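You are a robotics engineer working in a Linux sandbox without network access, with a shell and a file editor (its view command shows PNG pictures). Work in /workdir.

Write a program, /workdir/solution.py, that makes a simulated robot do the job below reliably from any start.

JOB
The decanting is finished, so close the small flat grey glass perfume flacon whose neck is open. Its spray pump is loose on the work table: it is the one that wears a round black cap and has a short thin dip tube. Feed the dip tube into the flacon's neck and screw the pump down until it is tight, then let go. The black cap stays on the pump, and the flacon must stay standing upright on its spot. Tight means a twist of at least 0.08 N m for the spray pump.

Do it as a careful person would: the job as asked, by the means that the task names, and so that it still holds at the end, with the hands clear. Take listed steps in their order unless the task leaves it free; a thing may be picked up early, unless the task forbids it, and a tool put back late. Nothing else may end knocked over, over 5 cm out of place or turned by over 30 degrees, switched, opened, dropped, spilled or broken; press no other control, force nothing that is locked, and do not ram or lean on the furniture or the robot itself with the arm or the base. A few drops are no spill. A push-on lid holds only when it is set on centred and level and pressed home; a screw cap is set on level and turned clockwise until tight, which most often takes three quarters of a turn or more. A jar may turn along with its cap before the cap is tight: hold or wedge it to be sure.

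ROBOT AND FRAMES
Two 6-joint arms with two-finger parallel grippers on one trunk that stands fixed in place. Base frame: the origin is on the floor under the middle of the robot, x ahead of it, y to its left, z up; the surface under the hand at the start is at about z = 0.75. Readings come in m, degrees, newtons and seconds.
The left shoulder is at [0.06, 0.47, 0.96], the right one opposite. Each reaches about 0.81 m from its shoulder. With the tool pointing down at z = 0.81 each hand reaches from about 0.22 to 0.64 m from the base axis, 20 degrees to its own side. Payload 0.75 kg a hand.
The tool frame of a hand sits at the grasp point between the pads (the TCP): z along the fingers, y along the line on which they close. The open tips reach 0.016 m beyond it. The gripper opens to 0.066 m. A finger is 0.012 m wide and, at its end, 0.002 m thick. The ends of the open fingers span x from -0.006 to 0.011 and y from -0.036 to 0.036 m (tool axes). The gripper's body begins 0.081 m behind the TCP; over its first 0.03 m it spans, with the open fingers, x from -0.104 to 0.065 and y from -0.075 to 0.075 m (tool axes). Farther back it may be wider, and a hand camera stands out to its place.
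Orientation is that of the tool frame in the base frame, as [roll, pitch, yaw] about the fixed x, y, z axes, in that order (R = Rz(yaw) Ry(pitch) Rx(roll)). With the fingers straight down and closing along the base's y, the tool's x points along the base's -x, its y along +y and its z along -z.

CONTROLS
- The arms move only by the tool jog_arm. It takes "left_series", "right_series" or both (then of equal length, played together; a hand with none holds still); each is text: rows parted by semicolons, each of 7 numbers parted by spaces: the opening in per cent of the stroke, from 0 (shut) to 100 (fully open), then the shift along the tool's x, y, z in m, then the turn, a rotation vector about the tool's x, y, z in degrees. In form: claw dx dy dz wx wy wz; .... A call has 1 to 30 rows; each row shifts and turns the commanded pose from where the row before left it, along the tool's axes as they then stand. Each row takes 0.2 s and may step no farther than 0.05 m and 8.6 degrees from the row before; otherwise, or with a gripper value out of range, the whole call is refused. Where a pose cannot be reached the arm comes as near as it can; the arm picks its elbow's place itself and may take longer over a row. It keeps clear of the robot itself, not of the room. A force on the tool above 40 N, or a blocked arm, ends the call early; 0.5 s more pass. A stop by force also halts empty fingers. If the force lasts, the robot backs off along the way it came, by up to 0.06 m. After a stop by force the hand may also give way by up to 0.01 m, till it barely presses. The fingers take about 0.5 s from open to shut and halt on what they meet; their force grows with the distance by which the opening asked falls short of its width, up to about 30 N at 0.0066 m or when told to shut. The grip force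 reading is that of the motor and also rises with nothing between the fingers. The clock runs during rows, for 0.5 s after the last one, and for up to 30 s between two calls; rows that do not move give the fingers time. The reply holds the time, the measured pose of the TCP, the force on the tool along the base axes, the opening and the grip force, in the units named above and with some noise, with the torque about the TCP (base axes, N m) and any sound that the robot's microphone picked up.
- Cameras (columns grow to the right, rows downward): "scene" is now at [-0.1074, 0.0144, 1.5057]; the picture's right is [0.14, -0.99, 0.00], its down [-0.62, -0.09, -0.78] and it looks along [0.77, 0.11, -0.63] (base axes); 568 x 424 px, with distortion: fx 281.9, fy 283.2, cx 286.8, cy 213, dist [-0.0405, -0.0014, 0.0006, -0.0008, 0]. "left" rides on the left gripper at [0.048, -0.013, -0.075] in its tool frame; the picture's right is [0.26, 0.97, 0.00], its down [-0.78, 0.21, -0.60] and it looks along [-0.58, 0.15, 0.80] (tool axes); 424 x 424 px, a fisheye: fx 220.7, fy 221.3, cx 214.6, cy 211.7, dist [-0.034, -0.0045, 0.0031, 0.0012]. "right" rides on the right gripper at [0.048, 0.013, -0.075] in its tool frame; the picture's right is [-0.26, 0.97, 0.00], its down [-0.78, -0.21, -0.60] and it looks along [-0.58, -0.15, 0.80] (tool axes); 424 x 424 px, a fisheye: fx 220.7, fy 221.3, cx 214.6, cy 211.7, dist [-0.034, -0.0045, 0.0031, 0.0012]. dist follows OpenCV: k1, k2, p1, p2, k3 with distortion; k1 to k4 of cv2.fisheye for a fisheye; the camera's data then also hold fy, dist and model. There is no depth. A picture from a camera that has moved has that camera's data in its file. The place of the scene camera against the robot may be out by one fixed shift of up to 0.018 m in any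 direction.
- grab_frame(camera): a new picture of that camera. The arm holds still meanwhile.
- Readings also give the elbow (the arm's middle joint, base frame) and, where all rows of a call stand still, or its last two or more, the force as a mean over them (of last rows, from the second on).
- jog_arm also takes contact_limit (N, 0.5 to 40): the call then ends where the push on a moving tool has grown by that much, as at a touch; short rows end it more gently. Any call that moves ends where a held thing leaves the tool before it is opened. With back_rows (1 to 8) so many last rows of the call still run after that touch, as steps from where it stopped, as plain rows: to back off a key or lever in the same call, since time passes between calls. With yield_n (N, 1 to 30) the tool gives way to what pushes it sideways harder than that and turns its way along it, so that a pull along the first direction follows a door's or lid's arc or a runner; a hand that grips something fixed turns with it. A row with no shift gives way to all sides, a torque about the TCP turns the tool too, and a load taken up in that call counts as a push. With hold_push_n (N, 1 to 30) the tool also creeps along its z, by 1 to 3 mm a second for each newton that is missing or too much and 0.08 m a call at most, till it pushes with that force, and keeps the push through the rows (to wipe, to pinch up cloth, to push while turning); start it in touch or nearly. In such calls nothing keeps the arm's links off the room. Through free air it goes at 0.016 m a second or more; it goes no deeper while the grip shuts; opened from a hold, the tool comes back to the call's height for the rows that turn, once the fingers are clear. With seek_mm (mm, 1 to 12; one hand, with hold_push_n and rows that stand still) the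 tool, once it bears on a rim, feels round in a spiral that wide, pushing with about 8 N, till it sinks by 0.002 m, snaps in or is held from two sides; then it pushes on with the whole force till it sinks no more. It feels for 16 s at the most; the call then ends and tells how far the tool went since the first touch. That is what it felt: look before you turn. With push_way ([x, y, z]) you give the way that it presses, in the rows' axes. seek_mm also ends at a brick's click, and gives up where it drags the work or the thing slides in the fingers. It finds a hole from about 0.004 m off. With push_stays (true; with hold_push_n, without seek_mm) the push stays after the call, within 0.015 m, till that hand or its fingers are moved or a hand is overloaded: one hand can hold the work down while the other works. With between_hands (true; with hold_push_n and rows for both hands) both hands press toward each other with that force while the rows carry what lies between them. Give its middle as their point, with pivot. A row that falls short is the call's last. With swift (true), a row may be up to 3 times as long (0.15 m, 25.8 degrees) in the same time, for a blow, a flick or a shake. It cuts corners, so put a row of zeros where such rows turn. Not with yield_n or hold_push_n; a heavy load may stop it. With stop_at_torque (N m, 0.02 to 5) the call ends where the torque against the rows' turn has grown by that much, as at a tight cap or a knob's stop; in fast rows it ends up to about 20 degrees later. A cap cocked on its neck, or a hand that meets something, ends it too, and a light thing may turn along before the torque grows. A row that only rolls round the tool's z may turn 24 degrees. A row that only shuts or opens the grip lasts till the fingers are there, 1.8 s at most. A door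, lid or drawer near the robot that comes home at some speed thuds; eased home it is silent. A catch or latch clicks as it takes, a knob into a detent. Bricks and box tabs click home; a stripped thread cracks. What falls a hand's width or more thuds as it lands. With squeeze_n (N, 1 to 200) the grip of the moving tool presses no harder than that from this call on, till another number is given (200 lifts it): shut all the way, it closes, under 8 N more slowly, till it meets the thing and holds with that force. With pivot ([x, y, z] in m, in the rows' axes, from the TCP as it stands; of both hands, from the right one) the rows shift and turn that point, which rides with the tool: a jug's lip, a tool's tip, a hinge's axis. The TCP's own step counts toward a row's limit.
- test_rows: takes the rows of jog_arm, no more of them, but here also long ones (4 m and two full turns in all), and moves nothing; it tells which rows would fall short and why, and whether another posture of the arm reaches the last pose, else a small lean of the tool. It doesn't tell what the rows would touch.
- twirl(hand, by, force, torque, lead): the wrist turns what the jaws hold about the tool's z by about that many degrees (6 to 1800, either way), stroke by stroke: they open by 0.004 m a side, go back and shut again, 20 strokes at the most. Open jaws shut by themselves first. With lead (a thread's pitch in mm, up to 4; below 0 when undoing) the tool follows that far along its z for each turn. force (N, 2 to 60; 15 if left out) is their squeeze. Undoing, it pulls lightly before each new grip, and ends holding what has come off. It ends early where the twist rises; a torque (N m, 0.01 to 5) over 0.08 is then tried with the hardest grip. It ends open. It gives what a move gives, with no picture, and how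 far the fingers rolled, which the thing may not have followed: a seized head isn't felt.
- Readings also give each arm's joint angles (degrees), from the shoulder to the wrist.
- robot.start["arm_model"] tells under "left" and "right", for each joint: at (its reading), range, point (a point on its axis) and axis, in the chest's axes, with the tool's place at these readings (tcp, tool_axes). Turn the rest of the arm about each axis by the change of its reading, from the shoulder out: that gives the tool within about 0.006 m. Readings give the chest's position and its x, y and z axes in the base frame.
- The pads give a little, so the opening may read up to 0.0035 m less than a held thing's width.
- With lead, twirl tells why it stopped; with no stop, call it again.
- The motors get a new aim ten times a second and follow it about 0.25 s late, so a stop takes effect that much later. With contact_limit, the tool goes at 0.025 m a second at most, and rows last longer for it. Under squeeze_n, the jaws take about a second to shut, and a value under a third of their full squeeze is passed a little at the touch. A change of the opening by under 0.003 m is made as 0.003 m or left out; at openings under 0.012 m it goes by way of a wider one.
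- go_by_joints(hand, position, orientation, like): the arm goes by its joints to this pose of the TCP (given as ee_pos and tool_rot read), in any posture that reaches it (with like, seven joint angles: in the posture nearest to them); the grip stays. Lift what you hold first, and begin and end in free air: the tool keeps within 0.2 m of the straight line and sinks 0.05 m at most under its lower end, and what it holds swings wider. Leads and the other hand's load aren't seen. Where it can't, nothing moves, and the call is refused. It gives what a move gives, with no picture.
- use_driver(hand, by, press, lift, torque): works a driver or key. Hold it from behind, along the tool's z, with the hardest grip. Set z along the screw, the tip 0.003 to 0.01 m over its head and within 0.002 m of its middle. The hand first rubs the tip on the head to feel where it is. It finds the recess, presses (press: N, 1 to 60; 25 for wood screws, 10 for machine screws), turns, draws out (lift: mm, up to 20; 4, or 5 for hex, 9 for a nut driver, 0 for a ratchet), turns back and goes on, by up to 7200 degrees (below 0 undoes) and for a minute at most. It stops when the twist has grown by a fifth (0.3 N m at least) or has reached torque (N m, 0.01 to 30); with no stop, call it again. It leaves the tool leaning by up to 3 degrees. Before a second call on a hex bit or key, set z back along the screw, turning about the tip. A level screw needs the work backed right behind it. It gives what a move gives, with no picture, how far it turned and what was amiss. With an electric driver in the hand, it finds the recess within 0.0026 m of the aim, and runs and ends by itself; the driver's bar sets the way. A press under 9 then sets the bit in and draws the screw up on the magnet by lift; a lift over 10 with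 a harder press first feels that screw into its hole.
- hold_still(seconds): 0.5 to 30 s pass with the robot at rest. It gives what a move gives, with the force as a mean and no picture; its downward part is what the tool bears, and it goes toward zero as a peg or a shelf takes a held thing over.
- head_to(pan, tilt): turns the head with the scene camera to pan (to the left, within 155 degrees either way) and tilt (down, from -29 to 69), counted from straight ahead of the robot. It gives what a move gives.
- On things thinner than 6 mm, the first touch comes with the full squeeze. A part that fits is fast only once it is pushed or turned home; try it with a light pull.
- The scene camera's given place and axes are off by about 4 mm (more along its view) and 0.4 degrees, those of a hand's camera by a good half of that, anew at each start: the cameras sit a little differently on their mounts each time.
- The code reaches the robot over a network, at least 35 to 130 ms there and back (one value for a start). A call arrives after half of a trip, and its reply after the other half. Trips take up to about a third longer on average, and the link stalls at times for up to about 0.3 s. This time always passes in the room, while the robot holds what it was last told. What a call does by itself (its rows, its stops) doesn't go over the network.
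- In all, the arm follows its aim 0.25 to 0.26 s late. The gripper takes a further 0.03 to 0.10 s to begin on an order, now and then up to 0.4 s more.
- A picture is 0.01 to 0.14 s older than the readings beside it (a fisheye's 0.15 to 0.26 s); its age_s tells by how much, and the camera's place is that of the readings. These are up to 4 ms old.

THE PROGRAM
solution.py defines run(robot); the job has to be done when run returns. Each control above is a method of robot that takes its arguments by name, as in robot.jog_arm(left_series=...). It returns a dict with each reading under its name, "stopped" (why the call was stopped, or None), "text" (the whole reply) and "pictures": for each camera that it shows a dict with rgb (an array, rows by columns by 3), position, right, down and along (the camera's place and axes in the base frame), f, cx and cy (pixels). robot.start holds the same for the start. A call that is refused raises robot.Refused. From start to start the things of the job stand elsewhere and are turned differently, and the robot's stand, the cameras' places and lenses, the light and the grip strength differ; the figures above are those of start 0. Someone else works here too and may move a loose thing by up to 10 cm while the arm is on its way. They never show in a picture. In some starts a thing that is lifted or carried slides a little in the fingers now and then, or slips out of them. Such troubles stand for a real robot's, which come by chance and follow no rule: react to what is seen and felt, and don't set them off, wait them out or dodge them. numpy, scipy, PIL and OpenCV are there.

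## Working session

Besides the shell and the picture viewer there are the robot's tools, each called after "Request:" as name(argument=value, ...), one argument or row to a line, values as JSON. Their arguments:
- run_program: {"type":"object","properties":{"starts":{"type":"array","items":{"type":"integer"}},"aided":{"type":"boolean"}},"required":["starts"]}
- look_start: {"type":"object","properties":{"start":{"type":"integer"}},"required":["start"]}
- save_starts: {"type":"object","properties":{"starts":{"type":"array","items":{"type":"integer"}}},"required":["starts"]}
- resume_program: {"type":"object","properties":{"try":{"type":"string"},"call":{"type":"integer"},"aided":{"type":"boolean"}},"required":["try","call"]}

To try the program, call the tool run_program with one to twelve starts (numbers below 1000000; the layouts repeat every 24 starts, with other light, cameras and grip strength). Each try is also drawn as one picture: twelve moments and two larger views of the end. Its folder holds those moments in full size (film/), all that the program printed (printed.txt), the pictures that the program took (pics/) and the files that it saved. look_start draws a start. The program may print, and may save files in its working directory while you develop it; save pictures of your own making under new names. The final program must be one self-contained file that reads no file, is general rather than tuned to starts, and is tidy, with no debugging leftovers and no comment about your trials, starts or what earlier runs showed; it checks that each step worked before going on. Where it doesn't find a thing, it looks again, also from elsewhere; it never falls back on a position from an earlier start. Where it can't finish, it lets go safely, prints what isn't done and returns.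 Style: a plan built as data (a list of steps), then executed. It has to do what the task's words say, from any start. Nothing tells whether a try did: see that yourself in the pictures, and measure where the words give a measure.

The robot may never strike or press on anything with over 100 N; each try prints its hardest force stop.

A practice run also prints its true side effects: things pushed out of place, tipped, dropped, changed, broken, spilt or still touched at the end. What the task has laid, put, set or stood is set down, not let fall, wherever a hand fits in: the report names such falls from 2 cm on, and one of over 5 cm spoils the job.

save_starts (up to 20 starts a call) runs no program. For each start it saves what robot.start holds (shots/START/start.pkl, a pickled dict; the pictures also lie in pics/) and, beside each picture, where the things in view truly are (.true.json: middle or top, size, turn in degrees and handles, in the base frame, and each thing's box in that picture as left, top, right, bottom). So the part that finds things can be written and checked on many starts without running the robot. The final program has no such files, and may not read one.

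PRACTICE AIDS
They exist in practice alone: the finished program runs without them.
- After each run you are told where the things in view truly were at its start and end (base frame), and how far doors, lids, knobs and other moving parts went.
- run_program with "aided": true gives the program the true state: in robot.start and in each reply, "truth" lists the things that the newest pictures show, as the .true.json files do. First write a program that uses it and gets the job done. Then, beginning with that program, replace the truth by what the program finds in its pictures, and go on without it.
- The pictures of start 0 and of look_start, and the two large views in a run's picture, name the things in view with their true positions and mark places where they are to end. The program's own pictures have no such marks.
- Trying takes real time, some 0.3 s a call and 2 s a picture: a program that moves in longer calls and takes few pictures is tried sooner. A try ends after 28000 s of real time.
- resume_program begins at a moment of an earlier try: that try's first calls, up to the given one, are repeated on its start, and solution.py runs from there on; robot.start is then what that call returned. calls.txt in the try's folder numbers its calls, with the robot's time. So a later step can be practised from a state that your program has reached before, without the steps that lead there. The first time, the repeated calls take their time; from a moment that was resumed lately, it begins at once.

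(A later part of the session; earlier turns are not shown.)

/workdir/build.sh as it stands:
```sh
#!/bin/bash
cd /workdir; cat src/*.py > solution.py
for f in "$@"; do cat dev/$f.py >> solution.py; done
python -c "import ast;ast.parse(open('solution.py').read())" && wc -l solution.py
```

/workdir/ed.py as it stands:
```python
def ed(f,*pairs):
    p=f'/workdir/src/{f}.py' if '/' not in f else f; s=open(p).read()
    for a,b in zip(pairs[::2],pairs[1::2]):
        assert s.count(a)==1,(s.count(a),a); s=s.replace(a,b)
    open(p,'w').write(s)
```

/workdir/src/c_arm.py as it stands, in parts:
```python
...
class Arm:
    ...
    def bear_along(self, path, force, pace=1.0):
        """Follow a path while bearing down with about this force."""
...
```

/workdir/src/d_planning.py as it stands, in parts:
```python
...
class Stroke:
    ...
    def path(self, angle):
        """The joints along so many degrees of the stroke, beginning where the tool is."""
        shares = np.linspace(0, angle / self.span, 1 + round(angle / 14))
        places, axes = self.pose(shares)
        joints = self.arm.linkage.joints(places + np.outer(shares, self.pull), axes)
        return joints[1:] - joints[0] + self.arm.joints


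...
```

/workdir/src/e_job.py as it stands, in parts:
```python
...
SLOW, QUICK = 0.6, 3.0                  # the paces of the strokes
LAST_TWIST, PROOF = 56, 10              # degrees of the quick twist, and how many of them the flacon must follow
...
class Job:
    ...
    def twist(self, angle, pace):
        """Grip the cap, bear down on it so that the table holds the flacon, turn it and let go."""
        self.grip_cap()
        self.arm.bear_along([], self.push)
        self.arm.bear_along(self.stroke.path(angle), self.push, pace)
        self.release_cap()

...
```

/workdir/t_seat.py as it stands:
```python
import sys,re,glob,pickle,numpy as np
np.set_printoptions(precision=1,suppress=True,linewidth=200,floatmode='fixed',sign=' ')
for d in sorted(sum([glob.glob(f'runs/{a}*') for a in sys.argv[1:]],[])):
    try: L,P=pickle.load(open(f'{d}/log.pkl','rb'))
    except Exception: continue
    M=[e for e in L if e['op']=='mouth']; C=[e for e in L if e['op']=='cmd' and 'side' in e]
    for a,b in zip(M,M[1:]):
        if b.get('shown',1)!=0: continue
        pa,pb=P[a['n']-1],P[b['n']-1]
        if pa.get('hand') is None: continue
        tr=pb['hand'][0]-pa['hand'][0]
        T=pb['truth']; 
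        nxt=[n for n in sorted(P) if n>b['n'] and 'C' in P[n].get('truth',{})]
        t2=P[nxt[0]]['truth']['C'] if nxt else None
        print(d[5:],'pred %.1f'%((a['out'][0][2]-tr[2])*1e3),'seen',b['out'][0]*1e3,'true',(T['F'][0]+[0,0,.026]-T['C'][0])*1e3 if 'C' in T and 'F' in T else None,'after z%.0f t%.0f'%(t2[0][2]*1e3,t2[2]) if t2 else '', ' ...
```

Request:
run_program(
  starts=[28,30,32,33,34,35],
  aided=true,
)

```text
start 28: the program ran to its end; ended at 339 s after 259 calls; force stops 0; side effects: none; picture: runs/051_start28/film.png
truly, at the start (base frame, m): small perfume flacon middle [0.444, 0.059, 0.776], turned 131.0 degrees; test tube middle [0.653, 0.217, 0.832], turned 90.0 degrees; test tube middle [0.652, 0.192, 0.832], turned 90.0 degrees; test tube middle [0.65, 0.167, 0.832], turned 90.0 degrees; square sample cap middle [0.681, 0.19, 0.842], turned 86.0 degrees; test tube middle [0.648, 0.142, 0.832], turned 90.0 degrees; large storage basket middle [0.526, 0.532, 0.83], turned 89.0 degrees; slim glass vial middle [0.68, 0.396, 0.819], turned 88.0 degrees; white wiping cloth middle [0.525, 0.47, 0.754], its own corners [[0.588, 0.413, 0.754], [0.571, 0.542, 0.754], [0.462, 0.527, 0.754], [0.48, 0.398, 0.755]], 100% lying open; test tube middle [0.646, 0.117, 0.832], turned 90.0 degrees; slim glass vial middle [0.681, 0.414, 0.819], turned 88.0 degrees; slim glass vial middle [0.683, 0.433, 0.819], turned 88.0 degrees; sample cap middle [0.5, 0.57, 0.818], turned 90.0 degrees; spray pump middle [0.501, 0.08, 0.76], turned -114.0 degrees; slim glass vial middle [0.685, 0.452, 0.819], turned 88.0 degrees; test tube rack middle [0.663, 0.154, 0.786], turned 86.0 degrees
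truly, at the end (base frame, m): small perfume flacon middle [0.447, 0.051, 0.776], turned 34.0 degrees; lettered box lid middle [0.522, -0.454, 0.778], turned 91.0 degrees; large storage basket middle [0.526, 0.532, 0.83], turned 89.0 degrees; flat gift box middle [0.522, -0.454, 0.77], turned 91.0 degrees; white wiping cloth middle [0.525, 0.47, 0.754], its own corners [[0.588, 0.413, 0.754], [0.571, 0.542, 0.754], [0.462, 0.527, 0.754], [0.48, 0.398, 0.755]], 100% lying open; toner cap middle [0.651, -0.214, 0.918], turned 178.0 degrees; round flacon cap middle [0.447, 0.051, 0.809], turned -68.0 degrees; test tube middle [0.653, 0.217, 0.832], turned 90.0 degrees
done: the pump is tight on the flacon

start 30: the program ran to its end; ended at 347 s after 271 calls; force stops 0; side effects: none; picture: runs/051_start30/film.png
truly, at the start (base frame, m): small perfume flacon middle [0.457, 0.043, 0.776], turned -78.0 degrees; toner cap middle [0.601, -0.214, 0.918], turned 178.0 degrees; test tube middle [0.602, 0.192, 0.832], turned 90.0 degrees; test tube middle [0.603, 0.217, 0.832], turned 90.0 degrees; test tube middle [0.6, 0.167, 0.832], turned 90.0 degrees; test tube middle [0.598, 0.142, 0.832], turned 90.0 degrees; round flacon cap middle [0.495, 0.095, 0.76], turned 66.0 degrees; test tube middle [0.596, 0.117, 0.832], turned 90.0 degrees; square sample cap middle [0.631, 0.19, 0.842], turned 86.0 degrees; square sample cap middle [0.632, 0.215, 0.838], turned 98.0 degrees; toner bottle middle [0.601, -0.214, 0.835], turned 178.0 degrees; flacon cap middle [0.579, -0.129, 0.764], turned 93.0 degrees; test tube rack middle [0.613, 0.154, 0.786], turned 86.0 degrees; sample cap middle [0.633, -0.189, 0.815], turned 90.0 degrees; flacon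 cap middle [0.583, -0.021, 0.764], turned 84.0 degrees; white-capped sample tube middle [0.633, -0.189, 0.781], turned 90.0 degrees
truly, at the end (base frame, m): small perfume flacon middle [0.454, 0.037, 0.776], turned -158.0 degrees; lettered box lid middle [0.472, -0.454, 0.778], turned 91.0 degrees; large storage basket middle [0.476, 0.532, 0.83], turned 89.0 degrees; flat gift box middle [0.472, -0.454, 0.77], turned 91.0 degrees; toner cap middle [0.601, -0.214, 0.918], turned 178.0 degrees; sample cap middle [0.49, 0.6, 0.818], turned 90.0 degrees; test tube middle [0.603, 0.217, 0.832], turned 90.0 degrees; toner bottle middle [0.601, -0.214, 0.835], turned 178.0 degrees; slim glass vial middle [0.63, 0.396, 0.819], turned 88.0 degrees; test tube middle [0.602, 0.192, 0.832], turned 90.0 degrees; slim glass vial middle [0.631, 0.414, 0.819], turned 88.0 degrees; slim glass vial middle [0.633, 0.433, 0.819], turned 88.0 degrees; test tube middle [0.6, 0.167, 0.832], turned 90.0 degrees; slim glass vial middle [0.635, 0.452, 0.819], turned 88.0 degrees; square sample cap middle [0.632, 0.215, 0.838], turned 98.0 degrees; slim glass vial middle [0.637, 0.471, 0.819], turned 88.0 degrees
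done: the pump is tight on the flacon

start 32: the program ran to its end; ended at 413 s after 294 calls; force stops 0; side effects: none; picture: runs/051_start32/film.png
truly, at the start (base frame, m): small perfume flacon middle [0.387, -0.036, 0.776], turned -102.0 degrees; round flacon cap middle [0.474, 0.02, 0.76], turned -114.0 degrees; toner cap middle [0.601, -0.264, 0.918], turned 178.0 degrees; test tube middle [0.6, 0.117, 0.832], turned 90.0 degrees; test tube middle [0.602, 0.142, 0.832], turned 90.0 degrees; test tube middle [0.598, 0.092, 0.832], turned 90.0 degrees; test tube middle [0.603, 0.167, 0.832], turned 90.0 degrees; test tube middle [0.596, 0.067, 0.832], turned 90.0 degrees; test tube rack middle [0.613, 0.104, 0.786], turned 86.0 degrees; toner bottle middle [0.601, -0.264, 0.835], turned 178.0 degrees; flacon cap middle [0.579, -0.179, 0.764], turned 93.0 degrees; flacon cap middle [0.583, -0.071, 0.764], turned 84.0 degrees; dropper cap middle [0.646, -0.001, 0.806], turned 125.0 degrees; sample cap middle [0.633, -0.239, 0.815], turned 90.0 degrees; dropper cap middle [0.666, 0.034, 0.804], turned 120.0 degrees; white wiping cloth middle [0.475, 0.42, 0.754], its own corners [[0.538, 0.363, 0.754], [0.521, 0.492, 0.754], [0.412, 0.477, 0.754], [0.43, 0.348, 0.755]], 100% lying open
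truly, at the end (base frame, m): small perfume flacon middle [0.381, -0.043, 0.776], turned -156.0 degrees; large storage basket middle [0.476, 0.482, 0.83], turned 89.0 degrees; lettered box lid middle [0.472, -0.504, 0.778], turned 91.0 degrees; toner cap middle [0.601, -0.264, 0.918], turned 178.0 degrees; flat gift box middle [0.472, -0.504, 0.77], turned 91.0 degrees; toner bottle middle [0.601, -0.264, 0.835], turned 178.0 degrees; round flacon cap middle [0.381, -0.043, 0.809], turned 124.0 degrees; slim glass vial middle [0.63, 0.346, 0.819], turned 88.0 degrees; slim glass vial middle [0.631, 0.364, 0.819], turned 88.0 degrees; test tube middle [0.603, 0.167, 0.832], turned 90.0 degrees; test tube middle [0.602, 0.142, 0.832], turned 90.0 degrees; flacon cap middle [0.579, -0.179, 0.764], turned 93.0 degrees; square sample cap middle [0.632, 0.165, 0.838], turned 98.0 degrees
done: the pump is tight on the flacon

start 33: the program ran to its end; ended at 367 s after 271 calls; force stops 0; side effects: none; picture: runs/051_start33/film.png
truly, at the start (base frame, m): small perfume flacon middle [0.336, -0.07, 0.776], turned -104.0 degrees; toner cap middle [0.601, -0.264, 0.918], turned 178.0 degrees; toner bottle middle [0.601, -0.264, 0.835], turned 178.0 degrees; sample cap middle [0.633, -0.239, 0.815], turned 90.0 degrees; flacon cap middle [0.579, -0.179, 0.764], turned 93.0 degrees; spray pump middle [0.451, 0.03, 0.76], turned -114.0 degrees; green perfume flacon middle [0.631, -0.176, 0.764], turned 93.0 degrees; round flacon cap middle [0.474, 0.02, 0.76], turned -114.0 degrees; lettered box lid middle [0.472, -0.504, 0.778], turned 91.0 degrees; flacon cap middle [0.583, -0.071, 0.764], turned 84.0 degrees; test tube middle [0.6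, 0.117, 0.832], turned 90.0 degrees; test tube middle [0.598, 0.092, 0.832], turned 90.0 degrees; test tube middle [0.602, 0.142, 0.832], turned 90.0 degrees; test tube middle [0.596, 0.067, 0.832], turned 90.0 degrees; test tube middle [0.603, 0.167, 0.832], turned 90.0 degrees; flat gift box middle [0.472, -0.504, 0.77], turned 91.0 degrees
truly, at the end (base frame, m): small perfume flacon middle [0.345, -0.064, 0.776], turned -137.0 degrees; large storage basket middle [0.476, 0.482, 0.83], turned 89.0 degrees; lettered box lid middle [0.472, -0.504, 0.778], turned 91.0 degrees; toner cap middle [0.601, -0.264, 0.918], turned 178.0 degrees; flat gift box middle [0.472, -0.504, 0.77], turned 91.0 degrees; round flacon cap middle [0.345, -0.064, 0.809], turned 111.0 degrees; toner bottle middle [0.601, -0.264, 0.835], turned 178.0 degrees; slim glass vial middle [0.631, 0.364, 0.819], turned 88.0 degrees; slim glass vial middle [0.63, 0.346, 0.819], turned 88.0 degrees; test tube middle [0.603, 0.167, 0.832], turned 90.0 degrees; test tube middle [0.602, 0.142, 0.832], turned 90.0 degrees; flacon cap middle [0.579, -0.179, 0.764], turned 93.0 degrees; test tube middle [0.6, 0.117, 0.832], turned 90.0 degrees
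done: the pump is tight on the flacon

start 34: the program ran to its end; ended at 347 s after 255 calls; force stops 0; side effects: none; picture: runs/051_start34/film.png
truly, at the start (base frame, m): small perfume flacon middle [0.441, -0.063, 0.776], turned -121.0 degrees; toner cap middle [0.601, -0.264, 0.918], turned 178.0 degrees; round flacon cap middle [0.474, 0.02, 0.76], turned -114.0 degrees; toner bottle middle [0.601, -0.264, 0.835], turned 178.0 degrees; test tube middle [0.596, 0.067, 0.832], turned 90.0 degrees; test tube middle [0.598, 0.092, 0.832], turned 90.0 degrees; test tube middle [0.6, 0.117, 0.832], turned 90.0 degrees; test tube middle [0.602, 0.142, 0.832], turned 90.0 degrees; flacon cap middle [0.579, -0.179, 0.764], turned 93.0 degrees; test tube middle [0.603, 0.167, 0.832], turned 90.0 degrees; sample cap middle [0.633, -0.239, 0.815], turned 90.0 degrees; flacon cap middle [0.583, -0.071, 0.764], turned 84.0 degrees; sample cap middle [0.642, -0.261, 0.814], turned 90.0 degrees; white-capped sample tube middle [0.633, -0.239, 0.781], turned 90.0 degrees; test tube rack middle [0.613, 0.104, 0.786], turned 86.0 degrees; dropper cap middle [0.646, -0.001, 0.806], turned 125.0 degrees
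truly, at the end (base frame, m): small perfume flacon middle [0.443, -0.061, 0.776], turned -174.0 degrees; large storage basket middle [0.476, 0.482, 0.83], turned 89.0 degrees; lettered box lid middle [0.472, -0.504, 0.778], turned 91.0 degrees; white wiping cloth middle [0.475, 0.42, 0.754], its own corners [[0.538, 0.363, 0.754], [0.521, 0.492, 0.754], [0.412, 0.477, 0.754], [0.43, 0.348, 0.755]], 100% lying open; toner cap middle [0.601, -0.264, 0.918], turned 178.0 degrees; flat gift box middle [0.472, -0.504, 0.77], turned 91.0 degrees; toner bottle middle [0.601, -0.264, 0.835], turned 178.0 degrees; round flacon cap middle [0.443, -0.061, 0.809], turned -30.0 degrees; slim glass vial middle [0.63, 0.346, 0.819], turned 88.0 degrees; slim glass vial middle [0.631, 0.364, 0.819], turned 88.0 degrees; slim glass vial middle [0.633, 0.383, 0.819], turned 88.0 degrees; test tube middle [0.603, 0.167, 0.832], turned 90.0 degrees; sample cap middle [0.633, -0.239, 0.815], turned 90.0 degrees; test tube middle [0.602, 0.142, 0.832], turned 90.0 degrees; flacon cap middle [0.579, -0.179, 0.764], turned 93.0 degrees; slim glass vial middle [0.64, 0.496, 0.819], turned 88.0 degrees
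done: the pump is tight on the flacon

start 35: the program ran to its end; ended at 365 s after 266 calls; force stops 0; side effects: none; picture: runs/051_start35/film.png
truly, at the start (base frame, m): small perfume flacon middle [0.309, -0.068, 0.776], turned -147.0 degrees; toner cap middle [0.601, -0.314, 0.918], turned 178.0 degrees; toner bottle middle [0.601, -0.314, 0.835], turned 178.0 degrees; flacon cap middle [0.579, -0.229, 0.764], turned 93.0 degrees; green perfume flacon middle [0.631, -0.226, 0.764], turned 93.0 degrees; flacon cap middle [0.583, -0.121, 0.764], turned 84.0 degrees; lettered box lid middle [0.472, -0.554, 0.778], turned 91.0 degrees; test tube middle [0.603, 0.117, 0.832], turned 90.0 degrees; test tube middle [0.602, 0.092, 0.832], turned 90.0 degrees; test tube middle [0.6, 0.067, 0.832], turned 90.0 degrees; black perfume flacon middle [0.636, -0.127, 0.764], turned 84.0 degrees; test tube middle [0.598, 0.042, 0.832], turned 90.0 degrees; flat gift box middle [0.472, -0.554, 0.77], turned 91.0 degrees; round flacon cap middle [0.474, -0.03, 0.76], turned -114.0 degrees; test tube middle [0.596, 0.017, 0.832], turned 90.0 degrees; dropper cap middle [0.646, -0.051, 0.806], turned 125.0 degrees
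truly, at the end (base frame, m): small perfume flacon middle [0.313, -0.07, 0.776], turned 133.0 degrees; large storage basket middle [0.476, 0.432, 0.83], turned 89.0 degrees; white wiping cloth middle [0.475, 0.37, 0.754], its own corners [[0.538, 0.313, 0.754], [0.521, 0.442, 0.754], [0.412, 0.427, 0.754], [0.43, 0.298, 0.755]], 100% lying open; toner cap middle [0.601, -0.314, 0.918], turned 178.0 degrees; lettered box lid middle [0.472, -0.554, 0.778], turned 91.0 degrees; round flacon cap middle [0.313, -0.07, 0.808], turned 175.0 degrees; toner bottle middle [0.601, -0.314, 0.835], turned 178.0 degrees; flat gift box middle [0.472, -0.554, 0.77], turned 91.0 degrees; slim glass vial middle [0.631, 0.314, 0.819], turned 88.0 degrees; slim glass vial middle [0.63, 0.296, 0.819], turned 88.0 degrees; flacon cap middle [0.579, -0.229, 0.764], turned 93.0 degrees
done: the pump is tight on the flacon
```

```bash
cd /workdir; export OMP_NUM_THREADS=1; python t_s.py 051 | cut -c1-150; python t_seat.py 051; grep -h "setback\|seat_collar" runs/051*/debug.txt; cat runs/051_start35/printed.txt | head -20
```

```text
051_start28 
   TEST lifted [-1. -0.9 9.3] LATCHED 0.819 0.786
   left lean 3 grip 26
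   cap 149 fl   6 tot 143 z810 mv [-4  0] T [ 1 -3] Fz [ 11   4] dz -0
   cap 149 fl   3 tot 289 z809 mv [-3  1] T [ 2 -1] Fz [ 12   7] dz -1
   cap 148 fl   7 tot 430 z809 mv [ 8 -2] T [10 -4] Fz [ 12   6] dz 0
   cap 139 fl  30 tot 539 z809 mv [ 0 -2] T [14 -2] Fz [ 7  7] dz 1
   cap  31 fl  10 tot 560 z809 mv [ 1 -2] T [ 1 -2] Fz [ 10   2] dz 0
   cap  57 fl  40 tot 577 z809 mv [-1  1] T [ -4 -10] Fz [ 11   4] dz 1
051_start30 
   TEST lifted [-1.6 1.8 6.9] LATCHED 0.816 0.783
   left lean 12 grip 33
   cap 120 fl   4 tot 116 z810 mv [-3  0] T [ 1  1] Fz [ 12   9] dz 4
   cap 120 fl   3 tot 233 z809 mv [-4  2] T [ 1  5] Fz [ 15   7] dz 4
   cap 121 fl   1 tot 353 z809 mv [ 6 -4] T [ 0 -3] Fz [ 16   9] dz 5
   cap 120 fl  16 tot 457 z809 mv [ 1  0] T [-1 -3] Fz [ 13   7] dz 5
   cap  90 fl  12 tot 535 z809 mv [ 0 -1] T [ 0 -3] Fz [ 12   8] dz 4
   cap  56 fl  43 tot 548 z809 mv [-2  0] T [-1  3] Fz [ 14   2] dz 2
051_start32 
   TEST lifted [-0.1 0.2 11. ] LATCHED 0.82 0.787
   right lean 2 grip 32
   cap 150 fl  -1 tot 151 z810 mv [-1  0] T [ 6 -6] Fz [ 13   8] dz -1
   cap 150 fl   0 tot 301 z809 mv [ 0  1] T [ 3 -9] Fz [ 16   8] dz -1
   cap 146 fl   2 tot 445 z809 mv [ 0  1] T [ 5 -7] Fz [ 12   8] dz -1
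   cap 124 fl   7 tot 562 z809 mv [-1 -1] T [ 2 -7] Fz [ 13   8] dz -1
   cap  43 fl   6 tot 599 z809 mv [-1 -1] T [ 1 -7] Fz [  8  11] dz -2
   cap 150 fl   9 tot 740 z809 mv [-2  1] T [-3 -9] Fz [ 11   8] dz 0
   cap  56 fl  26 tot 770 z809 mv [ 0 -1] T [-2 -5] Fz [  9  11] dz -0
051_start33 
   TEST lifted [-1.4 -1.7 7.7] LATCHED 0.817 0.784
   right lean 5 grip 24
   cap 150 fl   1 tot 149 z810 mv [ 0  1] T [ 4  3] Fz [ 11   0] dz -1
   cap 150 fl   2 tot 297 z809 mv [ 2  1] T [ 8  2] Fz [ 13   1] dz -1
   cap 149 fl   9 tot 437 z809 mv [-1 -1] T [ 9 -9] Fz [ 16   0] dz -1
   cap 141 fl   7 tot 571 z809 mv [ 3  1] T [ 1 -8] Fz [ 13   1] dz -1
   cap  37 fl  11 tot 597 z809 mv [ 0 -1] T [ 4 -5] Fz [ 14  12] dz -3
051_start34 
   TEST lifted [-0.4 -0.2 6.5] LATCHED 0.816 0.783
   right lean 3 grip 33
   cap 149 fl   1 tot 148 z810 mv [ 0  2] T [ 1 -3] Fz [ 14   8] dz -0
   cap 147 fl   1 tot 294 z809 mv [ 1  2] T [ 4 -2] Fz [ 13   7] dz -1
   cap 147 fl   6 tot 435 z809 mv [-1  1] T [ 3 -8] Fz [ 12   8] dz 0
   cap 136 fl  17 tot 554 z809 mv [-1 -2] T [-1 -5] Fz [ 8  7] dz 0
   cap  56 fl  27 tot 583 z809 mv [ 2  1] T [ 1 -2] Fz [  8  10] dz 0
051_start35 
   TEST lifted [-0.1 0. 10.3] LATCHED 0.819 0.787
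   right lean 4 grip 25
   cap 153 fl  11 tot 142 z810 mv [ 5 -5] T [ 8  5] Fz [ 12   0] dz -1
   cap 150 fl   2 tot 290 z809 mv [-3  3] T [ 4  4] Fz [ 11   6] dz -1
   cap 150 fl  34 tot 406 z809 mv [ 5 -2] T [ 11 -16] Fz [ 14   8] dz -0
   cap 149 fl   5 tot 550 z808 mv [-6  3] T [ 2 -9] Fz [ 12   5] dz -1
   cap  55 fl  13 tot 592 z808 mv [ 0  0] T [ 4 -6] Fz [ 13  14] dz -0
051_start28 pred -7.5 seen [-1.9  1.7 -7.0] true [ 0.0  0.0 -9.0] after z811 t0 lands 1
051_start30 pred -9.4 seen [  3.7  -0.2 -10.5] true [-1.0  0.0 -9.0] after z811 t0 lands 1
051_start32 pred -12.8 seen [ -2.2   2.0 -11.3] true [ -1.0   0.0 -14.0] after z811 t0 lands 1
051_start33 pred -13.9 seen [ -1.8  -0.4 -11.8] true [ -3.0   1.0 -14.0] after z811 t0 lands 1
051_start34 pred -7.8 seen [-1.8  0.9 -7.9] true [ 0.0  1.0 -9.0] after z811 t0 lands 1
051_start35 pred -9.0 seen [-0.2 -0.6 -8.5] true [ 0.0 -1.0 -9.0] after z811 t0 lands 1
    seat_collar over by -2.5
    seat_collar over by -0.6
    seat_collar over by -2.2
    seat_collar over by -0.8
    seat_collar over by -2.2
    seat_collar over by -1.0
done: the pump is tight on the flacon
```

```bash
cd /workdir; python - <<'E'
from ed import ed
ed('e_job','def twist(self, angle, pace):','def twist(self, angle, pace, ease=0):',
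'''        self.arm.bear_along([], self.push)
        self.arm.bear_along(self.stroke.path(angle), self.push, pace)
''','''        self.arm.bear_along([], self.push - ease)
        self.arm.bear_along(self.stroke.path(angle), self.push - ease, pace)
''','''        for _ in range(3):
            self.twist(LAST_TWIST, QUICK)
''','''        for ease in (0, 2, 4):
            self.twist(LAST_TWIST, QUICK, ease)
''')
E
./build.sh aid exp11
```

```text
1771 solution.py
```

Request:
run_program(
  starts=[36,37,38,39,40,41,42,43,44,45,46,47],
  aided=true,
)

```text
start 36: the program ran to its end; ended at 380 s after 289 calls; force stops 0; side effects: none; picture: runs/052_start36/film.png
truly, at the start (base frame, m): small perfume flacon middle [0.431, -0.113, 0.776], turned -173.0 degrees; toner cap middle [0.601, -0.264, 0.918], turned 178.0 degrees; toner bottle middle [0.601, -0.264, 0.835], turned 178.0 degrees; spray pump middle [0.451, 0.03, 0.76], turned -114.0 degrees; round flacon cap middle [0.474, 0.02, 0.76], turned -114.0 degrees; sample cap middle [0.633, -0.239, 0.815], turned 90.0 degrees; sample cap middle [0.642, -0.261, 0.814], turned 90.0 degrees; wide sample cap middle [0.658, -0.26, 0.813], turned 90.0 degrees; flacon cap middle [0.579, -0.179, 0.764], turned 93.0 degrees; test tube middle [0.596, 0.067, 0.832], turned 90.0 degrees; test tube middle [0.598, 0.092, 0.832], turned 90.0 degrees; test tube middle [0.6, 0.117, 0.832], turned 90.0 degrees; test tube middle [0.602, 0.142, 0.832], turned 90.0 degrees; lettered box lid middle [0.472, -0.504, 0.778], turned 91.0 degrees; test tube middle [0.603, 0.167, 0.832], turned 90.0 degrees; square sample cap middle [0.631, 0.14, 0.842], turned 86.0 degrees
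truly, at the end (base frame, m): small perfume flacon middle [0.437, -0.111, 0.776], turned 136.0 degrees; large storage basket middle [0.476, 0.482, 0.83], turned 89.0 degrees; lettered box lid middle [0.472, -0.504, 0.778], turned 91.0 degrees; toner cap middle [0.601, -0.264, 0.918], turned 178.0 degrees; flat gift box middle [0.472, -0.504, 0.77], turned 91.0 degrees; round flacon cap middle [0.437, -0.111, 0.809], turned -73.0 degrees; toner bottle middle [0.601, -0.264, 0.835], turned 178.0 degrees; slim glass vial middle [0.63, 0.346, 0.819], turned 88.0 degrees; slim glass vial middle [0.631, 0.364, 0.819], turned 88.0 degrees; sample cap middle [0.633, -0.239, 0.815], turned 90.0 degrees; test tube middle [0.603, 0.167, 0.832], turned 90.0 degrees; flacon cap middle [0.579, -0.179, 0.764], turned 93.0 degrees; test tube middle [0.602, 0.142, 0.832], turned 90.0 degrees; square sample cap middle [0.632, 0.165, 0.838], turned 98.0 degrees; white-capped sample tube middle [0.633, -0.239, 0.781], turned 90.0 degrees
truly, parts that move: silver button slides from 0 (shut) to 3 (open) mm: -0 at the start, -0 to -0 on the way, -0 at the end
done: the pump is tight on the flacon

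start 37: the program ran to its end; ended at 343 s after 246 calls; force stops 0; side effects: none; picture: runs/052_start37/film.png
truly, at the start (base frame, m): small perfume flacon middle [0.46, -0.119, 0.776], turned 79.0 degrees; toner cap middle [0.601, -0.264, 0.918], turned 178.0 degrees; round flacon cap middle [0.474, 0.02, 0.76], turned -114.0 degrees; toner bottle middle [0.601, -0.264, 0.835], turned 178.0 degrees; test tube middle [0.596, 0.067, 0.832], turned 90.0 degrees; test tube middle [0.598, 0.092, 0.832], turned 90.0 degrees; test tube middle [0.6, 0.117, 0.832], turned 90.0 degrees; flacon cap middle [0.579, -0.179, 0.764], turned 93.0 degrees; test tube middle [0.602, 0.142, 0.832], turned 90.0 degrees; test tube middle [0.603, 0.167, 0.832], turned 90.0 degrees; sample cap middle [0.633, -0.239, 0.815], turned 90.0 degrees; flacon cap middle [0.583, -0.071, 0.764], turned 84.0 degrees; sample cap middle [0.642, -0.261, 0.814], turned 90.0 degrees; wide sample cap middle [0.658, -0.26, 0.813], turned 90.0 degrees; white-capped sample tube middle [0.633, -0.239, 0.781], turned 90.0 degrees; test tube rack middle [0.613, 0.104, 0.786], turned 86.0 degrees
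truly, at the end (base frame, m): small perfume flacon middle [0.459, -0.126, 0.776], turned 44.0 degrees; large storage basket middle [0.476, 0.482, 0.83], turned 89.0 degrees; lettered box lid middle [0.472, -0.504, 0.778], turned 91.0 degrees; toner cap middle [0.601, -0.264, 0.918], turned 178.0 degrees; flat gift box middle [0.472, -0.504, 0.77], turned 91.0 degrees; round flacon cap middle [0.459, -0.126, 0.809], turned -52.0 degrees; toner bottle middle [0.601, -0.264, 0.835], turned 178.0 degrees; slim glass vial middle [0.631, 0.364, 0.819], turned 88.0 degrees; slim glass vial middle [0.63, 0.346, 0.819], turned 88.0 degrees; sample cap middle [0.633, -0.239, 0.815], turned 90.0 degrees; test tube middle [0.603, 0.167, 0.832], turned 90.0 degrees; flacon cap middle [0.579, -0.179, 0.764], turned 93.0 degrees; test tube middle [0.602, 0.142, 0.832], turned 90.0 degrees; square sample cap middle [0.632, 0.165, 0.838], turned 98.0 degrees
truly, parts that move: silver button slides from 0 (shut) to 3 (open) mm: -0 at the start, -0 to -0 on the way, -0 at the end
done: the pump is tight on the flacon

start 38: the program ran to its end; ended at 341 s after 251 calls; force stops 0; side effects: none; picture: runs/052_start38/film.png
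truly, at the start (base frame, m): small perfume flacon middle [0.43, -0.06, 0.776], turned -81.0 degrees; round flacon cap middle [0.524, -0.03, 0.76], turned -114.0 degrees; toner cap middle [0.651, -0.314, 0.918], turned 178.0 degrees; flacon cap middle [0.633, -0.121, 0.764], turned 84.0 degrees; flacon cap middle [0.629, -0.229, 0.764], turned 93.0 degrees; test tube middle [0.646, 0.017, 0.832], turned 90.0 degrees; toner bottle middle [0.651, -0.314, 0.835], turned 178.0 degrees; test tube middle [0.648, 0.042, 0.832], turned 90.0 degrees
truly, at the end (base frame, m): small perfume flacon middle [0.423, -0.058, 0.776], turned -155.0 degrees; large storage basket middle [0.526, 0.432, 0.83], turned 89.0 degrees; sample cap middle [0.565, 0.475, 0.818], turned 90.0 degrees; toner cap middle [0.651, -0.314, 0.918], turned 178.0 degrees; lettered box lid middle [0.522, -0.554, 0.778], turned 91.0 degrees; flat gift box middle [0.522, -0.554, 0.77], turned 91.0 degrees; round flacon cap middle [0.423, -0.058, 0.809], turned -54.0 degrees; toner bottle middle [0.651, -0.314, 0.835], turned 178.0 degrees
done: the pump is tight on the flacon

start 39: the program ran to its end; ended at 394 s after 279 calls; force stops 0; side effects: none; picture: runs/052_start39/film.png
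truly, at the start (base frame, m): small perfume flacon middle [0.306, -0.095, 0.776], turned 145.0 degrees; toner cap middle [0.601, -0.314, 0.918], turned 178.0 degrees; round flacon cap middle [0.474, -0.03, 0.76], turned -114.0 degrees; test tube middle [0.598, 0.042, 0.832], turned 90.0 degrees; test tube middle [0.596, 0.017, 0.832], turned 90.0 degrees; test tube middle [0.6, 0.067, 0.832], turned 90.0 degrees; test tube middle [0.602, 0.092, 0.832], turned 90.0 degrees; test tube middle [0.603, 0.117, 0.832], turned 90.0 degrees; toner bottle middle [0.601, -0.314, 0.835], turned 178.0 degrees; square sample cap middle [0.632, 0.115, 0.838], turned 98.0 degrees; test tube rack middle [0.613, 0.054, 0.786], turned 86.0 degrees; sample cap middle [0.633, -0.289, 0.815], turned 90.0 degrees; flacon cap middle [0.579, -0.229, 0.764], turned 93.0 degrees; dropper cap middle [0.646, -0.051, 0.806], turned 125.0 degrees; white-capped sample tube middle [0.633, -0.289, 0.781], turned 90.0 degrees; flacon cap middle [0.583, -0.121, 0.764], turned 84.0 degrees
truly, at the end (base frame, m): small perfume flacon middle [0.31, -0.099, 0.776], turned 104.0 degrees; large storage basket middle [0.476, 0.432, 0.83], turned 89.0 degrees; toner cap middle [0.601, -0.314, 0.918], turned 178.0 degrees; round flacon cap middle [0.31, -0.099, 0.809], turned 35.0 degrees; lettered box lid middle [0.472, -0.554, 0.778], turned 91.0 degrees; flat gift box middle [0.472, -0.554, 0.77], turned 91.0 degrees; toner bottle middle [0.601, -0.314, 0.835], turned 178.0 degrees; slim glass vial middle [0.631, 0.314, 0.819], turned 88.0 degrees; sample cap middle [0.633, -0.289, 0.815], turned 90.0 degrees; slim glass vial middle [0.63, 0.296, 0.819], turned 88.0 degrees; sample cap middle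 [0.642, -0.311, 0.814], turned 90.0 degrees; flacon cap middle [0.579, -0.229, 0.764], turned 93.0 degrees; wide sample cap middle [0.658, -0.31, 0.813], turned 90.0 degrees; white-capped sample tube middle [0.633, -0.289, 0.781], turned 90.0 degrees; yellow-capped sample tube middle [0.642, -0.311, 0.781], turned 90.0 degrees
done: the pump is tight on the flacon

start 40: the program ran to its end; ended at 401 s after 315 calls; force stops 0; side effects: none; picture: runs/052_start40/film.png
truly, at the start (base frame, m): small perfume flacon middle [0.48, -0.025, 0.776], turned -42.0 degrees; spray pump middle [0.451, 0.08, 0.76], turned -114.0 degrees; round flacon cap middle [0.474, 0.07, 0.76], turned -114.0 degrees; test tube middle [0.598, 0.142, 0.832], turned 90.0 degrees; test tube middle [0.6, 0.167, 0.832], turned 90.0 degrees; test tube middle [0.596, 0.117, 0.832], turned 90.0 degrees; test tube middle [0.602, 0.192, 0.832], turned 90.0 degrees; test tube middle [0.603, 0.217, 0.832], turned 90.0 degrees; square sample cap middle [0.631, 0.19, 0.842], turned 86.0 degrees; square sample cap middle [0.632, 0.215, 0.838], turned 98.0 degrees; test tube rack middle [0.613, 0.154, 0.786], turned 86.0 degrees; toner cap middle [0.601, -0.214, 0.918], turned 178.0 degrees; red-capped sample vial middle [0.632, 0.215, 0.796], turned 98.0 degrees; dropper cap middle [0.646, 0.049, 0.806], turned 125.0 degrees; dropper cap middle [0.666, 0.084, 0.804], turned 120.0 degrees; flacon cap middle [0.583, -0.021, 0.764], turned 84.0 degrees
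truly, at the end (base frame, m): small perfume flacon middle [0.486, -0.029, 0.776], turned -96.0 degrees; lettered box lid middle [0.472, -0.454, 0.778], turned 91.0 degrees; large storage basket middle [0.476, 0.532, 0.83], turned 89.0 degrees; flat gift box middle [0.472, -0.454, 0.77], turned 91.0 degrees; toner cap middle [0.601, -0.214, 0.918], turned 178.0 degrees; sample cap middle [0.49, 0.6, 0.818], turned 90.0 degrees; test tube middle [0.603, 0.217, 0.832], turned 90.0 degrees; toner bottle middle [0.601, -0.214, 0.835], turned 178.0 degrees; slim glass vial middle [0.63, 0.396, 0.819], turned 88.0 degrees; slim glass vial middle [0.631, 0.414, 0.819], turned 88.0 degrees; test tube middle [0.602, 0.192, 0.832], turned 90.0 degrees; slim glass vial middle [0.633, 0.433, 0.819], turned 88.0 degrees; test tube middle [0.6, 0.167, 0.832], turned 90.0 degrees; test tube middle [0.598, 0.142, 0.832], turned 90.0 degrees; sample cap middle [0.642, -0.211, 0.814], turned 90.0 degrees; sample cap middle [0.633, -0.189, 0.815], turned 90.0 degrees
truly, parts that move: silver button slides from 0 (shut) to 3 (open) mm: -0 at the start, -0 to -0 on the way, -0 at the end
done: the pump is tight on the flacon

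start 41: the program ran to its end; ended at 354 s after 261 calls; force stops 0; side effects: none; picture: runs/052_start41/film.png
truly, at the start (base frame, m): small perfume flacon middle [0.343, 0.01, 0.776], turned 51.0 degrees; large storage basket middle [0.526, 0.482, 0.83], turned 89.0 degrees; test tube middle [0.653, 0.167, 0.832], turned 90.0 degrees; white wiping cloth middle [0.525, 0.42, 0.754], its own corners [[0.588, 0.363, 0.754], [0.571, 0.492, 0.754], [0.462, 0.477, 0.754], [0.48, 0.348, 0.755]], 100% lying open; test tube middle [0.652, 0.142, 0.832], turned 90.0 degrees; test tube middle [0.65, 0.117, 0.832], turned 90.0 degrees; sample cap middle [0.5, 0.52, 0.818], turned 90.0 degrees; square sample cap middle [0.682, 0.165, 0.838], turned 98.0 degrees; square sample cap middle [0.681, 0.14, 0.842], turned 86.0 degrees; slim glass vial middle [0.68, 0.346, 0.819], turned 88.0 degrees; test tube middle [0.648, 0.092, 0.832], turned 90.0 degrees; slim glass vial middle [0.681, 0.364, 0.819], turned 88.0 degrees; test tube middle [0.646, 0.067, 0.832], turned 90.0 degrees; yellow-capped sample tube middle [0.5, 0.52, 0.785], turned 90.0 degrees; sample cap middle [0.565, 0.525, 0.818], turned 90.0 degrees; spray pump middle [0.501, 0.03, 0.76], turned -114.0 degrees
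truly, at the end (base frame, m): small perfume flacon middle [0.349, 0.008, 0.776], turned -38.0 degrees; large storage basket middle [0.526, 0.482, 0.83], turned 89.0 degrees; lettered box lid middle [0.522, -0.504, 0.778], turned 91.0 degrees; white wiping cloth middle [0.525, 0.42, 0.754], its own corners [[0.588, 0.363, 0.754], [0.571, 0.492, 0.754], [0.462, 0.477, 0.754], [0.48, 0.348, 0.755]], 100% lying open; flat gift box middle [0.522, -0.504, 0.77], turned 91.0 degrees; toner cap middle [0.651, -0.264, 0.918], turned 178.0 degrees; round flacon cap middle [0.349, 0.008, 0.809], turned 49.0 degrees; toner bottle middle [0.651, -0.264, 0.835], turned 178.0 degrees
done: the pump is tight on the flacon

start 42: the program ran to its end; ended at 489 s after 284 calls; force stops 0; side effects: flacon grey tipped; flacon grey was pushed out of place; picture: runs/052_start42/film.png
truly, at the start (base frame, m): small perfume flacon middle [0.407, 0.001, 0.776], turned 63.0 degrees; round flacon cap middle [0.474, 0.02, 0.76], turned -114.0 degrees; toner cap middle [0.601, -0.264, 0.918], turned 178.0 degrees; test tube middle [0.596, 0.067, 0.832], turned 90.0 degrees; test tube middle [0.598, 0.092, 0.832], turned 90.0 degrees; test tube middle [0.6, 0.117, 0.832], turned 90.0 degrees; flacon cap middle [0.583, -0.071, 0.764], turned 84.0 degrees; test tube middle [0.602, 0.142, 0.832], turned 90.0 degrees; test tube middle [0.603, 0.167, 0.832], turned 90.0 degrees; flacon cap middle [0.579, -0.179, 0.764], turned 93.0 degrees; dropper cap middle [0.646, -0.001, 0.806], turned 125.0 degrees; toner bottle middle [0.601, -0.264, 0.835], turned 178.0 degrees; test tube rack middle [0.613, 0.104, 0.786], turned 86.0 degrees; sample cap middle [0.633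, -0.239, 0.815], turned 90.0 degrees
truly, at the end (base frame, m): small perfume flacon middle [0.375, 0.018, 0.761], turned 58.0 degrees; large storage basket middle [0.476, 0.482, 0.83], turned 89.0 degrees; lettered box lid middle [0.472, -0.504, 0.778], turned 91.0 degrees; toner cap middle [0.601, -0.264, 0.918], turned 178.0 degrees; flat gift box middle [0.472, -0.504, 0.77], turned 91.0 degrees; toner bottle middle [0.601, -0.264, 0.835], turned 178.0 degrees; slim glass vial middle [0.63, 0.346, 0.819], turned 88.0 degrees; slim glass vial middle [0.631, 0.364, 0.819], turned 88.0 degrees; test tube middle [0.603, 0.167, 0.832], turned 90.0 degrees; round flacon cap middle [0.345, 0.036, 0.761], turned -122.0 degrees; test tube middle [0.602, 0.142, 0.832], turned 90.0 degrees; flacon cap middle [0.579, -0.179, 0.764], turned 93.0 degrees; test tube middle [0.6, 0.117, 0.832], turned 90.0 degrees; white-capped sample tube middle [0.633, -0.239, 0.781], turned 90.0 degrees
truly, parts that move: silver button slides from 0 (shut) to 3 (open) mm: -0 at the start, -0 to -0 on the way, -0 at the end
not done: the pump is not found

start 43: the program ran to its end; ended at 363 s after 270 calls; force stops 0; side effects: none; picture: runs/052_start43/film.png
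truly, at the start (base frame, m): small perfume flacon middle [0.409, -0.114, 0.776], turned 80.0 degrees; toner cap middle [0.601, -0.264, 0.918], turned 178.0 degrees; toner bottle middle [0.601, -0.264, 0.835], turned 178.0 degrees; flacon cap middle [0.579, -0.179, 0.764], turned 93.0 degrees; round flacon cap middle [0.474, 0.02, 0.76], turned -114.0 degrees; lettered box lid middle [0.472, -0.504, 0.778], turned 91.0 degrees; test tube middle [0.598, 0.092, 0.832], turned 90.0 degrees; test tube middle [0.6, 0.117, 0.832], turned 90.0 degrees; test tube middle [0.596, 0.067, 0.832], turned 90.0 degrees; test tube middle [0.602, 0.142, 0.832], turned 90.0 degrees; white-capped sample tube middle [0.633, -0.239, 0.781], turned 90.0 degrees; test tube middle [0.603, 0.167, 0.832], turned 90.0 degrees; flat gift box middle [0.472, -0.504, 0.77], turned 91.0 degrees; green perfume flacon middle [0.631, -0.176, 0.764], turned 93.0 degrees; flacon cap middle [0.583, -0.071, 0.764], turned 84.0 degrees; test tube rack middle [0.613, 0.104, 0.786], turned 86.0 degrees
truly, at the end (base frame, m): small perfume flacon middle [0.415, -0.112, 0.776], turned 39.0 degrees; large storage basket middle [0.476, 0.482, 0.83], turned 89.0 degrees; lettered box lid middle [0.472, -0.504, 0.778], turned 91.0 degrees; toner cap middle [0.601, -0.264, 0.918], turned 178.0 degrees; flat gift box middle [0.472, -0.504, 0.77], turned 91.0 degrees; round flacon cap middle [0.415, -0.112, 0.809], turned -39.0 degrees; toner bottle middle [0.601, -0.264, 0.835], turned 178.0 degrees; slim glass vial middle [0.63, 0.346, 0.819], turned 88.0 degrees; slim glass vial middle [0.631, 0.364, 0.819], turned 88.0 degrees; test tube middle [0.603, 0.167, 0.832], turned 90.0 degrees; flacon cap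 middle [0.579, -0.179, 0.764], turned 93.0 degrees; test tube middle [0.602, 0.142, 0.832], turned 90.0 degrees; test tube middle [0.6, 0.117, 0.832], turned 90.0 degrees
done: the pump is tight on the flacon

start 44: the program ran to its end; ended at 624 s after 192 calls; force stops 0; side effects: none; picture: runs/052_start44/film.png
truly, at the start (base frame, m): small perfume flacon middle [0.494, -0.136, 0.776], turned -18.0 degrees; toner cap middle [0.601, -0.314, 0.918], turned 178.0 degrees; toner bottle middle [0.601, -0.314, 0.835], turned 178.0 degrees; round flacon cap middle [0.474, -0.03, 0.76], turned -114.0 degrees; flacon cap middle [0.579, -0.229, 0.764], turned 93.0 degrees; sample cap middle [0.633, -0.289, 0.815], turned 90.0 degrees; flacon cap middle [0.583, -0.121, 0.764], turned 84.0 degrees; test tube middle [0.598, 0.042, 0.832], turned 90.0 degrees; test tube middle [0.596, 0.017, 0.832], turned 90.0 degrees; test tube middle [0.6, 0.067, 0.832], turned 90.0 degrees; test tube middle [0.602, 0.092, 0.832], turned 90.0 degrees; test tube middle [0.603, 0.117, 0.832], turned 90.0 degrees; wide sample cap middle [0.658, -0.31, 0.813], turned 90.0 degrees; green perfume flacon middle [0.631, -0.226, 0.764], turned 93.0 degrees; dropper cap middle [0.647, -0.05, 0.806], turned 125.0 degrees; black perfume flacon middle [0.636, -0.127, 0.764], turned 84.0 degrees
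truly, at the end (base frame, m): small perfume flacon middle [0.494, -0.136, 0.776], turned -18.0 degrees; large storage basket middle [0.476, 0.432, 0.83], turned 89.0 degrees; sample cap middle [0.515, 0.475, 0.818], turned 90.0 degrees; white wiping cloth middle [0.475, 0.37, 0.754], its own corners [[0.538, 0.314, 0.754], [0.52, 0.442, 0.754], [0.411, 0.427, 0.754], [0.429, 0.298, 0.755]], 100% lying open; toner cap middle [0.601, -0.314, 0.918], turned 178.0 degrees; lettered box lid middle [0.472, -0.554, 0.778], turned 91.0 degrees; flat gift box middle [0.472, -0.554, 0.77], turned 91.0 degrees; toner bottle middle [0.601, -0.314, 0.835], turned 178.0 degrees; slim glass vial middle [0.631, 0.315, 0.819], turned 88.0 degrees; slim glass vial middle [0.63, 0.296, 0.819], turned 88.0 degrees; flacon cap middle [0.579, -0.229, 0.764], turned 93.0 degrees; white-capped sample tube middle [0.633, -0.289, 0.781], turned 90.0 degrees; yellow-capped sample tube middle [0.642, -0.311, 0.781], turned 90.0 degrees; plain box lid middle [0.675, 0.374, 0.786], turned 88.0 degrees
not done: the pump is not found

start 45: the program ran to its end; ended at 342 s after 251 calls; force stops 0; side effects: none; picture: runs/052_start45/film.png
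truly, at the start (base frame, m): small perfume flacon middle [0.333, -0.023, 0.776], turned -29.0 degrees; round flacon cap middle [0.474, 0.02, 0.76], turned -114.0 degrees; test tube middle [0.6, 0.117, 0.832], turned 90.0 degrees; test tube middle [0.602, 0.142, 0.832], turned 90.0 degrees; test tube middle [0.598, 0.092, 0.832], turned 90.0 degrees; test tube middle [0.603, 0.167, 0.832], turned 90.0 degrees; test tube middle [0.596, 0.067, 0.832], turned 90.0 degrees; toner cap middle [0.601, -0.264, 0.918], turned 178.0 degrees; test tube rack middle [0.613, 0.104, 0.786], turned 86.0 degrees; dropper cap middle [0.646, -0.001, 0.806], turned 125.0 degrees; dropper cap middle [0.666, 0.034, 0.804], turned 120.0 degrees; flacon cap middle [0.583, -0.071, 0.764], turned 84.0 degrees; large storage basket middle [0.476, 0.482, 0.83], turned 89.0 degrees; flacon cap middle [0.579, -0.179, 0.764], turned 93.0 degrees; toner bottle middle [0.601, -0.264, 0.835], turned 178.0 degrees; slim glass vial middle [0.63, 0.346, 0.819], turned 88.0 degrees
truly, at the end (base frame, m): small perfume flacon middle [0.337, -0.018, 0.776], turned -54.0 degrees; large storage basket middle [0.476, 0.482, 0.83], turned 89.0 degrees; lettered box lid middle [0.472, -0.504, 0.778], turned 91.0 degrees; toner cap middle [0.601, -0.264, 0.918], turned 178.0 degrees; flat gift box middle [0.472, -0.504, 0.77], turned 91.0 degrees; toner bottle middle [0.601, -0.264, 0.835], turned 178.0 degrees; round flacon cap middle [0.337, -0.018, 0.809], turned 98.0 degrees; slim glass vial middle [0.631, 0.364, 0.819], turned 88.0 degrees; slim glass vial middle [0.63, 0.346, 0.819], turned 88.0 degrees; sample cap middle [0.633, -0.239, 0.815], turned 90.0 degrees; test tube middle [0.603,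 0.167, 0.832], turned 90.0 degrees; flacon cap middle [0.579, -0.179, 0.764], turned 93.0 degrees; test tube middle [0.602, 0.142, 0.832], turned 90.0 degrees; white-capped sample tube middle [0.633, -0.239, 0.781], turned 90.0 degrees
done: the pump is tight on the flacon

start 46: the program ran to its end; ended at 344 s after 258 calls; force stops 0; side effects: none; picture: runs/052_start46/film.png
truly, at the start (base frame, m): small perfume flacon middle [0.34, 0.069, 0.776], turned 49.0 degrees; round flacon cap middle [0.474, 0.02, 0.76], turned -114.0 degrees; test tube middle [0.603, 0.167, 0.832], turned 90.0 degrees; test tube middle [0.602, 0.142, 0.832], turned 90.0 degrees; test tube middle [0.6, 0.117, 0.832], turned 90.0 degrees; test tube middle [0.598, 0.092, 0.832], turned 90.0 degrees; test tube middle [0.596, 0.067, 0.832], turned 90.0 degrees; toner cap middle [0.601, -0.264, 0.918], turned 178.0 degrees; flacon cap middle [0.583, -0.071, 0.764], turned 84.0 degrees; test tube rack middle [0.613, 0.104, 0.786], turned 86.0 degrees; flacon cap middle [0.579, -0.179, 0.764], turned 93.0 degrees; white wiping cloth middle [0.475, 0.42, 0.754], its own corners [[0.538, 0.363, 0.754], [0.521, 0.492, 0.754], [0.412, 0.477, 0.754], [0.43, 0.348, 0.755]], 100% lying open; dropper cap middle [0.646, -0.001, 0.806], turned 125.0 degrees; large storage basket middle [0.476, 0.482, 0.83], turned 89.0 degrees; toner bottle middle [0.601, -0.264, 0.835], turned 178.0 degrees; slim glass vial middle [0.63, 0.346, 0.819], turned 88.0 degrees
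truly, at the end (base frame, m): small perfume flacon middle [0.344, 0.062, 0.776], turned -5.0 degrees; large storage basket middle [0.476, 0.482, 0.83], turned 89.0 degrees; lettered box lid middle [0.472, -0.504, 0.778], turned 91.0 degrees; white wiping cloth middle [0.475, 0.42, 0.754], its own corners [[0.538, 0.363, 0.754], [0.521, 0.492, 0.754], [0.412, 0.477, 0.754], [0.43, 0.348, 0.755]], 100% lying open; sample cap middle [0.515, 0.525, 0.818], turned 90.0 degrees; toner cap middle [0.601, -0.264, 0.918], turned 178.0 degrees; flat gift box middle [0.472, -0.504, 0.77], turned 91.0 degrees; round flacon cap middle [0.344, 0.062, 0.809], turned 95.0 degrees; toner bottle middle [0.601, -0.264, 0.835], turned 178.0 degrees; slim glass vial middle [0.63, 0.346, 0.819], turned 88.0 degrees; slim glass vial middle [0.631, 0.364, 0.819], turned 88.0 degrees; slim glass vial middle [0.633, 0.383, 0.819], turned 88.0 degrees; test tube middle [0.603, 0.167, 0.832], turned 90.0 degrees; sample cap middle [0.633, -0.239, 0.815], turned 90.0 degrees; test tube middle [0.602, 0.142, 0.832], turned 90.0 degrees; flacon cap middle [0.579, -0.179, 0.764], turned 93.0 degrees
done: the pump is tight on the flacon

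start 47: the program ran to its end; ended at 463 s after 324 calls; force stops 0; side effects: none; picture: runs/052_start47/film.png
truly, at the start (base frame, m): small perfume flacon middle [0.512, 0.004, 0.776], turned -107.0 degrees; round flacon cap middle [0.474, 0.07, 0.76], turned -114.0 degrees; test tube middle [0.6, 0.167, 0.832], turned 90.0 degrees; test tube middle [0.598, 0.142, 0.832], turned 90.0 degrees; test tube middle [0.602, 0.192, 0.832], turned 90.0 degrees; toner cap middle [0.601, -0.214, 0.918], turned 178.0 degrees; test tube middle [0.596, 0.117, 0.832], turned 90.0 degrees; test tube middle [0.603, 0.217, 0.832], turned 90.0 degrees; test tube rack middle [0.613, 0.154, 0.786], turned 86.0 degrees; toner bottle middle [0.601, -0.214, 0.835], turned 178.0 degrees; flacon cap middle [0.579, -0.129, 0.764], turned 93.0 degrees; flacon cap middle [0.583, -0.021, 0.764], turned 84.0 degrees; dropper cap middle [0.646, 0.049, 0.806], turned 125.0 degrees
truly, at the end (base frame, m): small perfume flacon middle [0.516, 0.002, 0.776], turned -134.0 degrees; lettered box lid middle [0.472, -0.454, 0.778], turned 91.0 degrees; large storage basket middle [0.476, 0.532, 0.83], turned 89.0 degrees; flat gift box middle [0.472, -0.454, 0.77], turned 91.0 degrees; sample cap middle [0.49, 0.6, 0.818], turned 90.0 degrees; toner cap middle [0.601, -0.214, 0.918], turned 178.0 degrees; test tube middle [0.603, 0.217, 0.832], turned 90.0 degrees; slim glass vial middle [0.63, 0.396, 0.819], turned 88.0 degrees; slim glass vial middle [0.631, 0.414, 0.819], turned 88.0 degrees; toner bottle middle [0.601, -0.214, 0.835], turned 178.0 degrees; slim glass vial middle [0.633, 0.433, 0.819], turned 88.0 degrees; test tube middle [0.602, 0.192,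 0.832], turned 90.0 degrees; test tube middle [0.6, 0.167, 0.832], turned 90.0 degrees; test tube middle [0.598, 0.142, 0.832], turned 90.0 degrees; sample cap middle [0.642, -0.211, 0.814], turned 90.0 degrees; sample cap middle [0.633, -0.189, 0.815], turned 90.0 degrees
truly, parts that move: silver button slides from 0 (shut) to 3 (open) mm: -0 at the start, -0 to -0 on the way, -0 at the end
done: the pump is tight on the flacon
```

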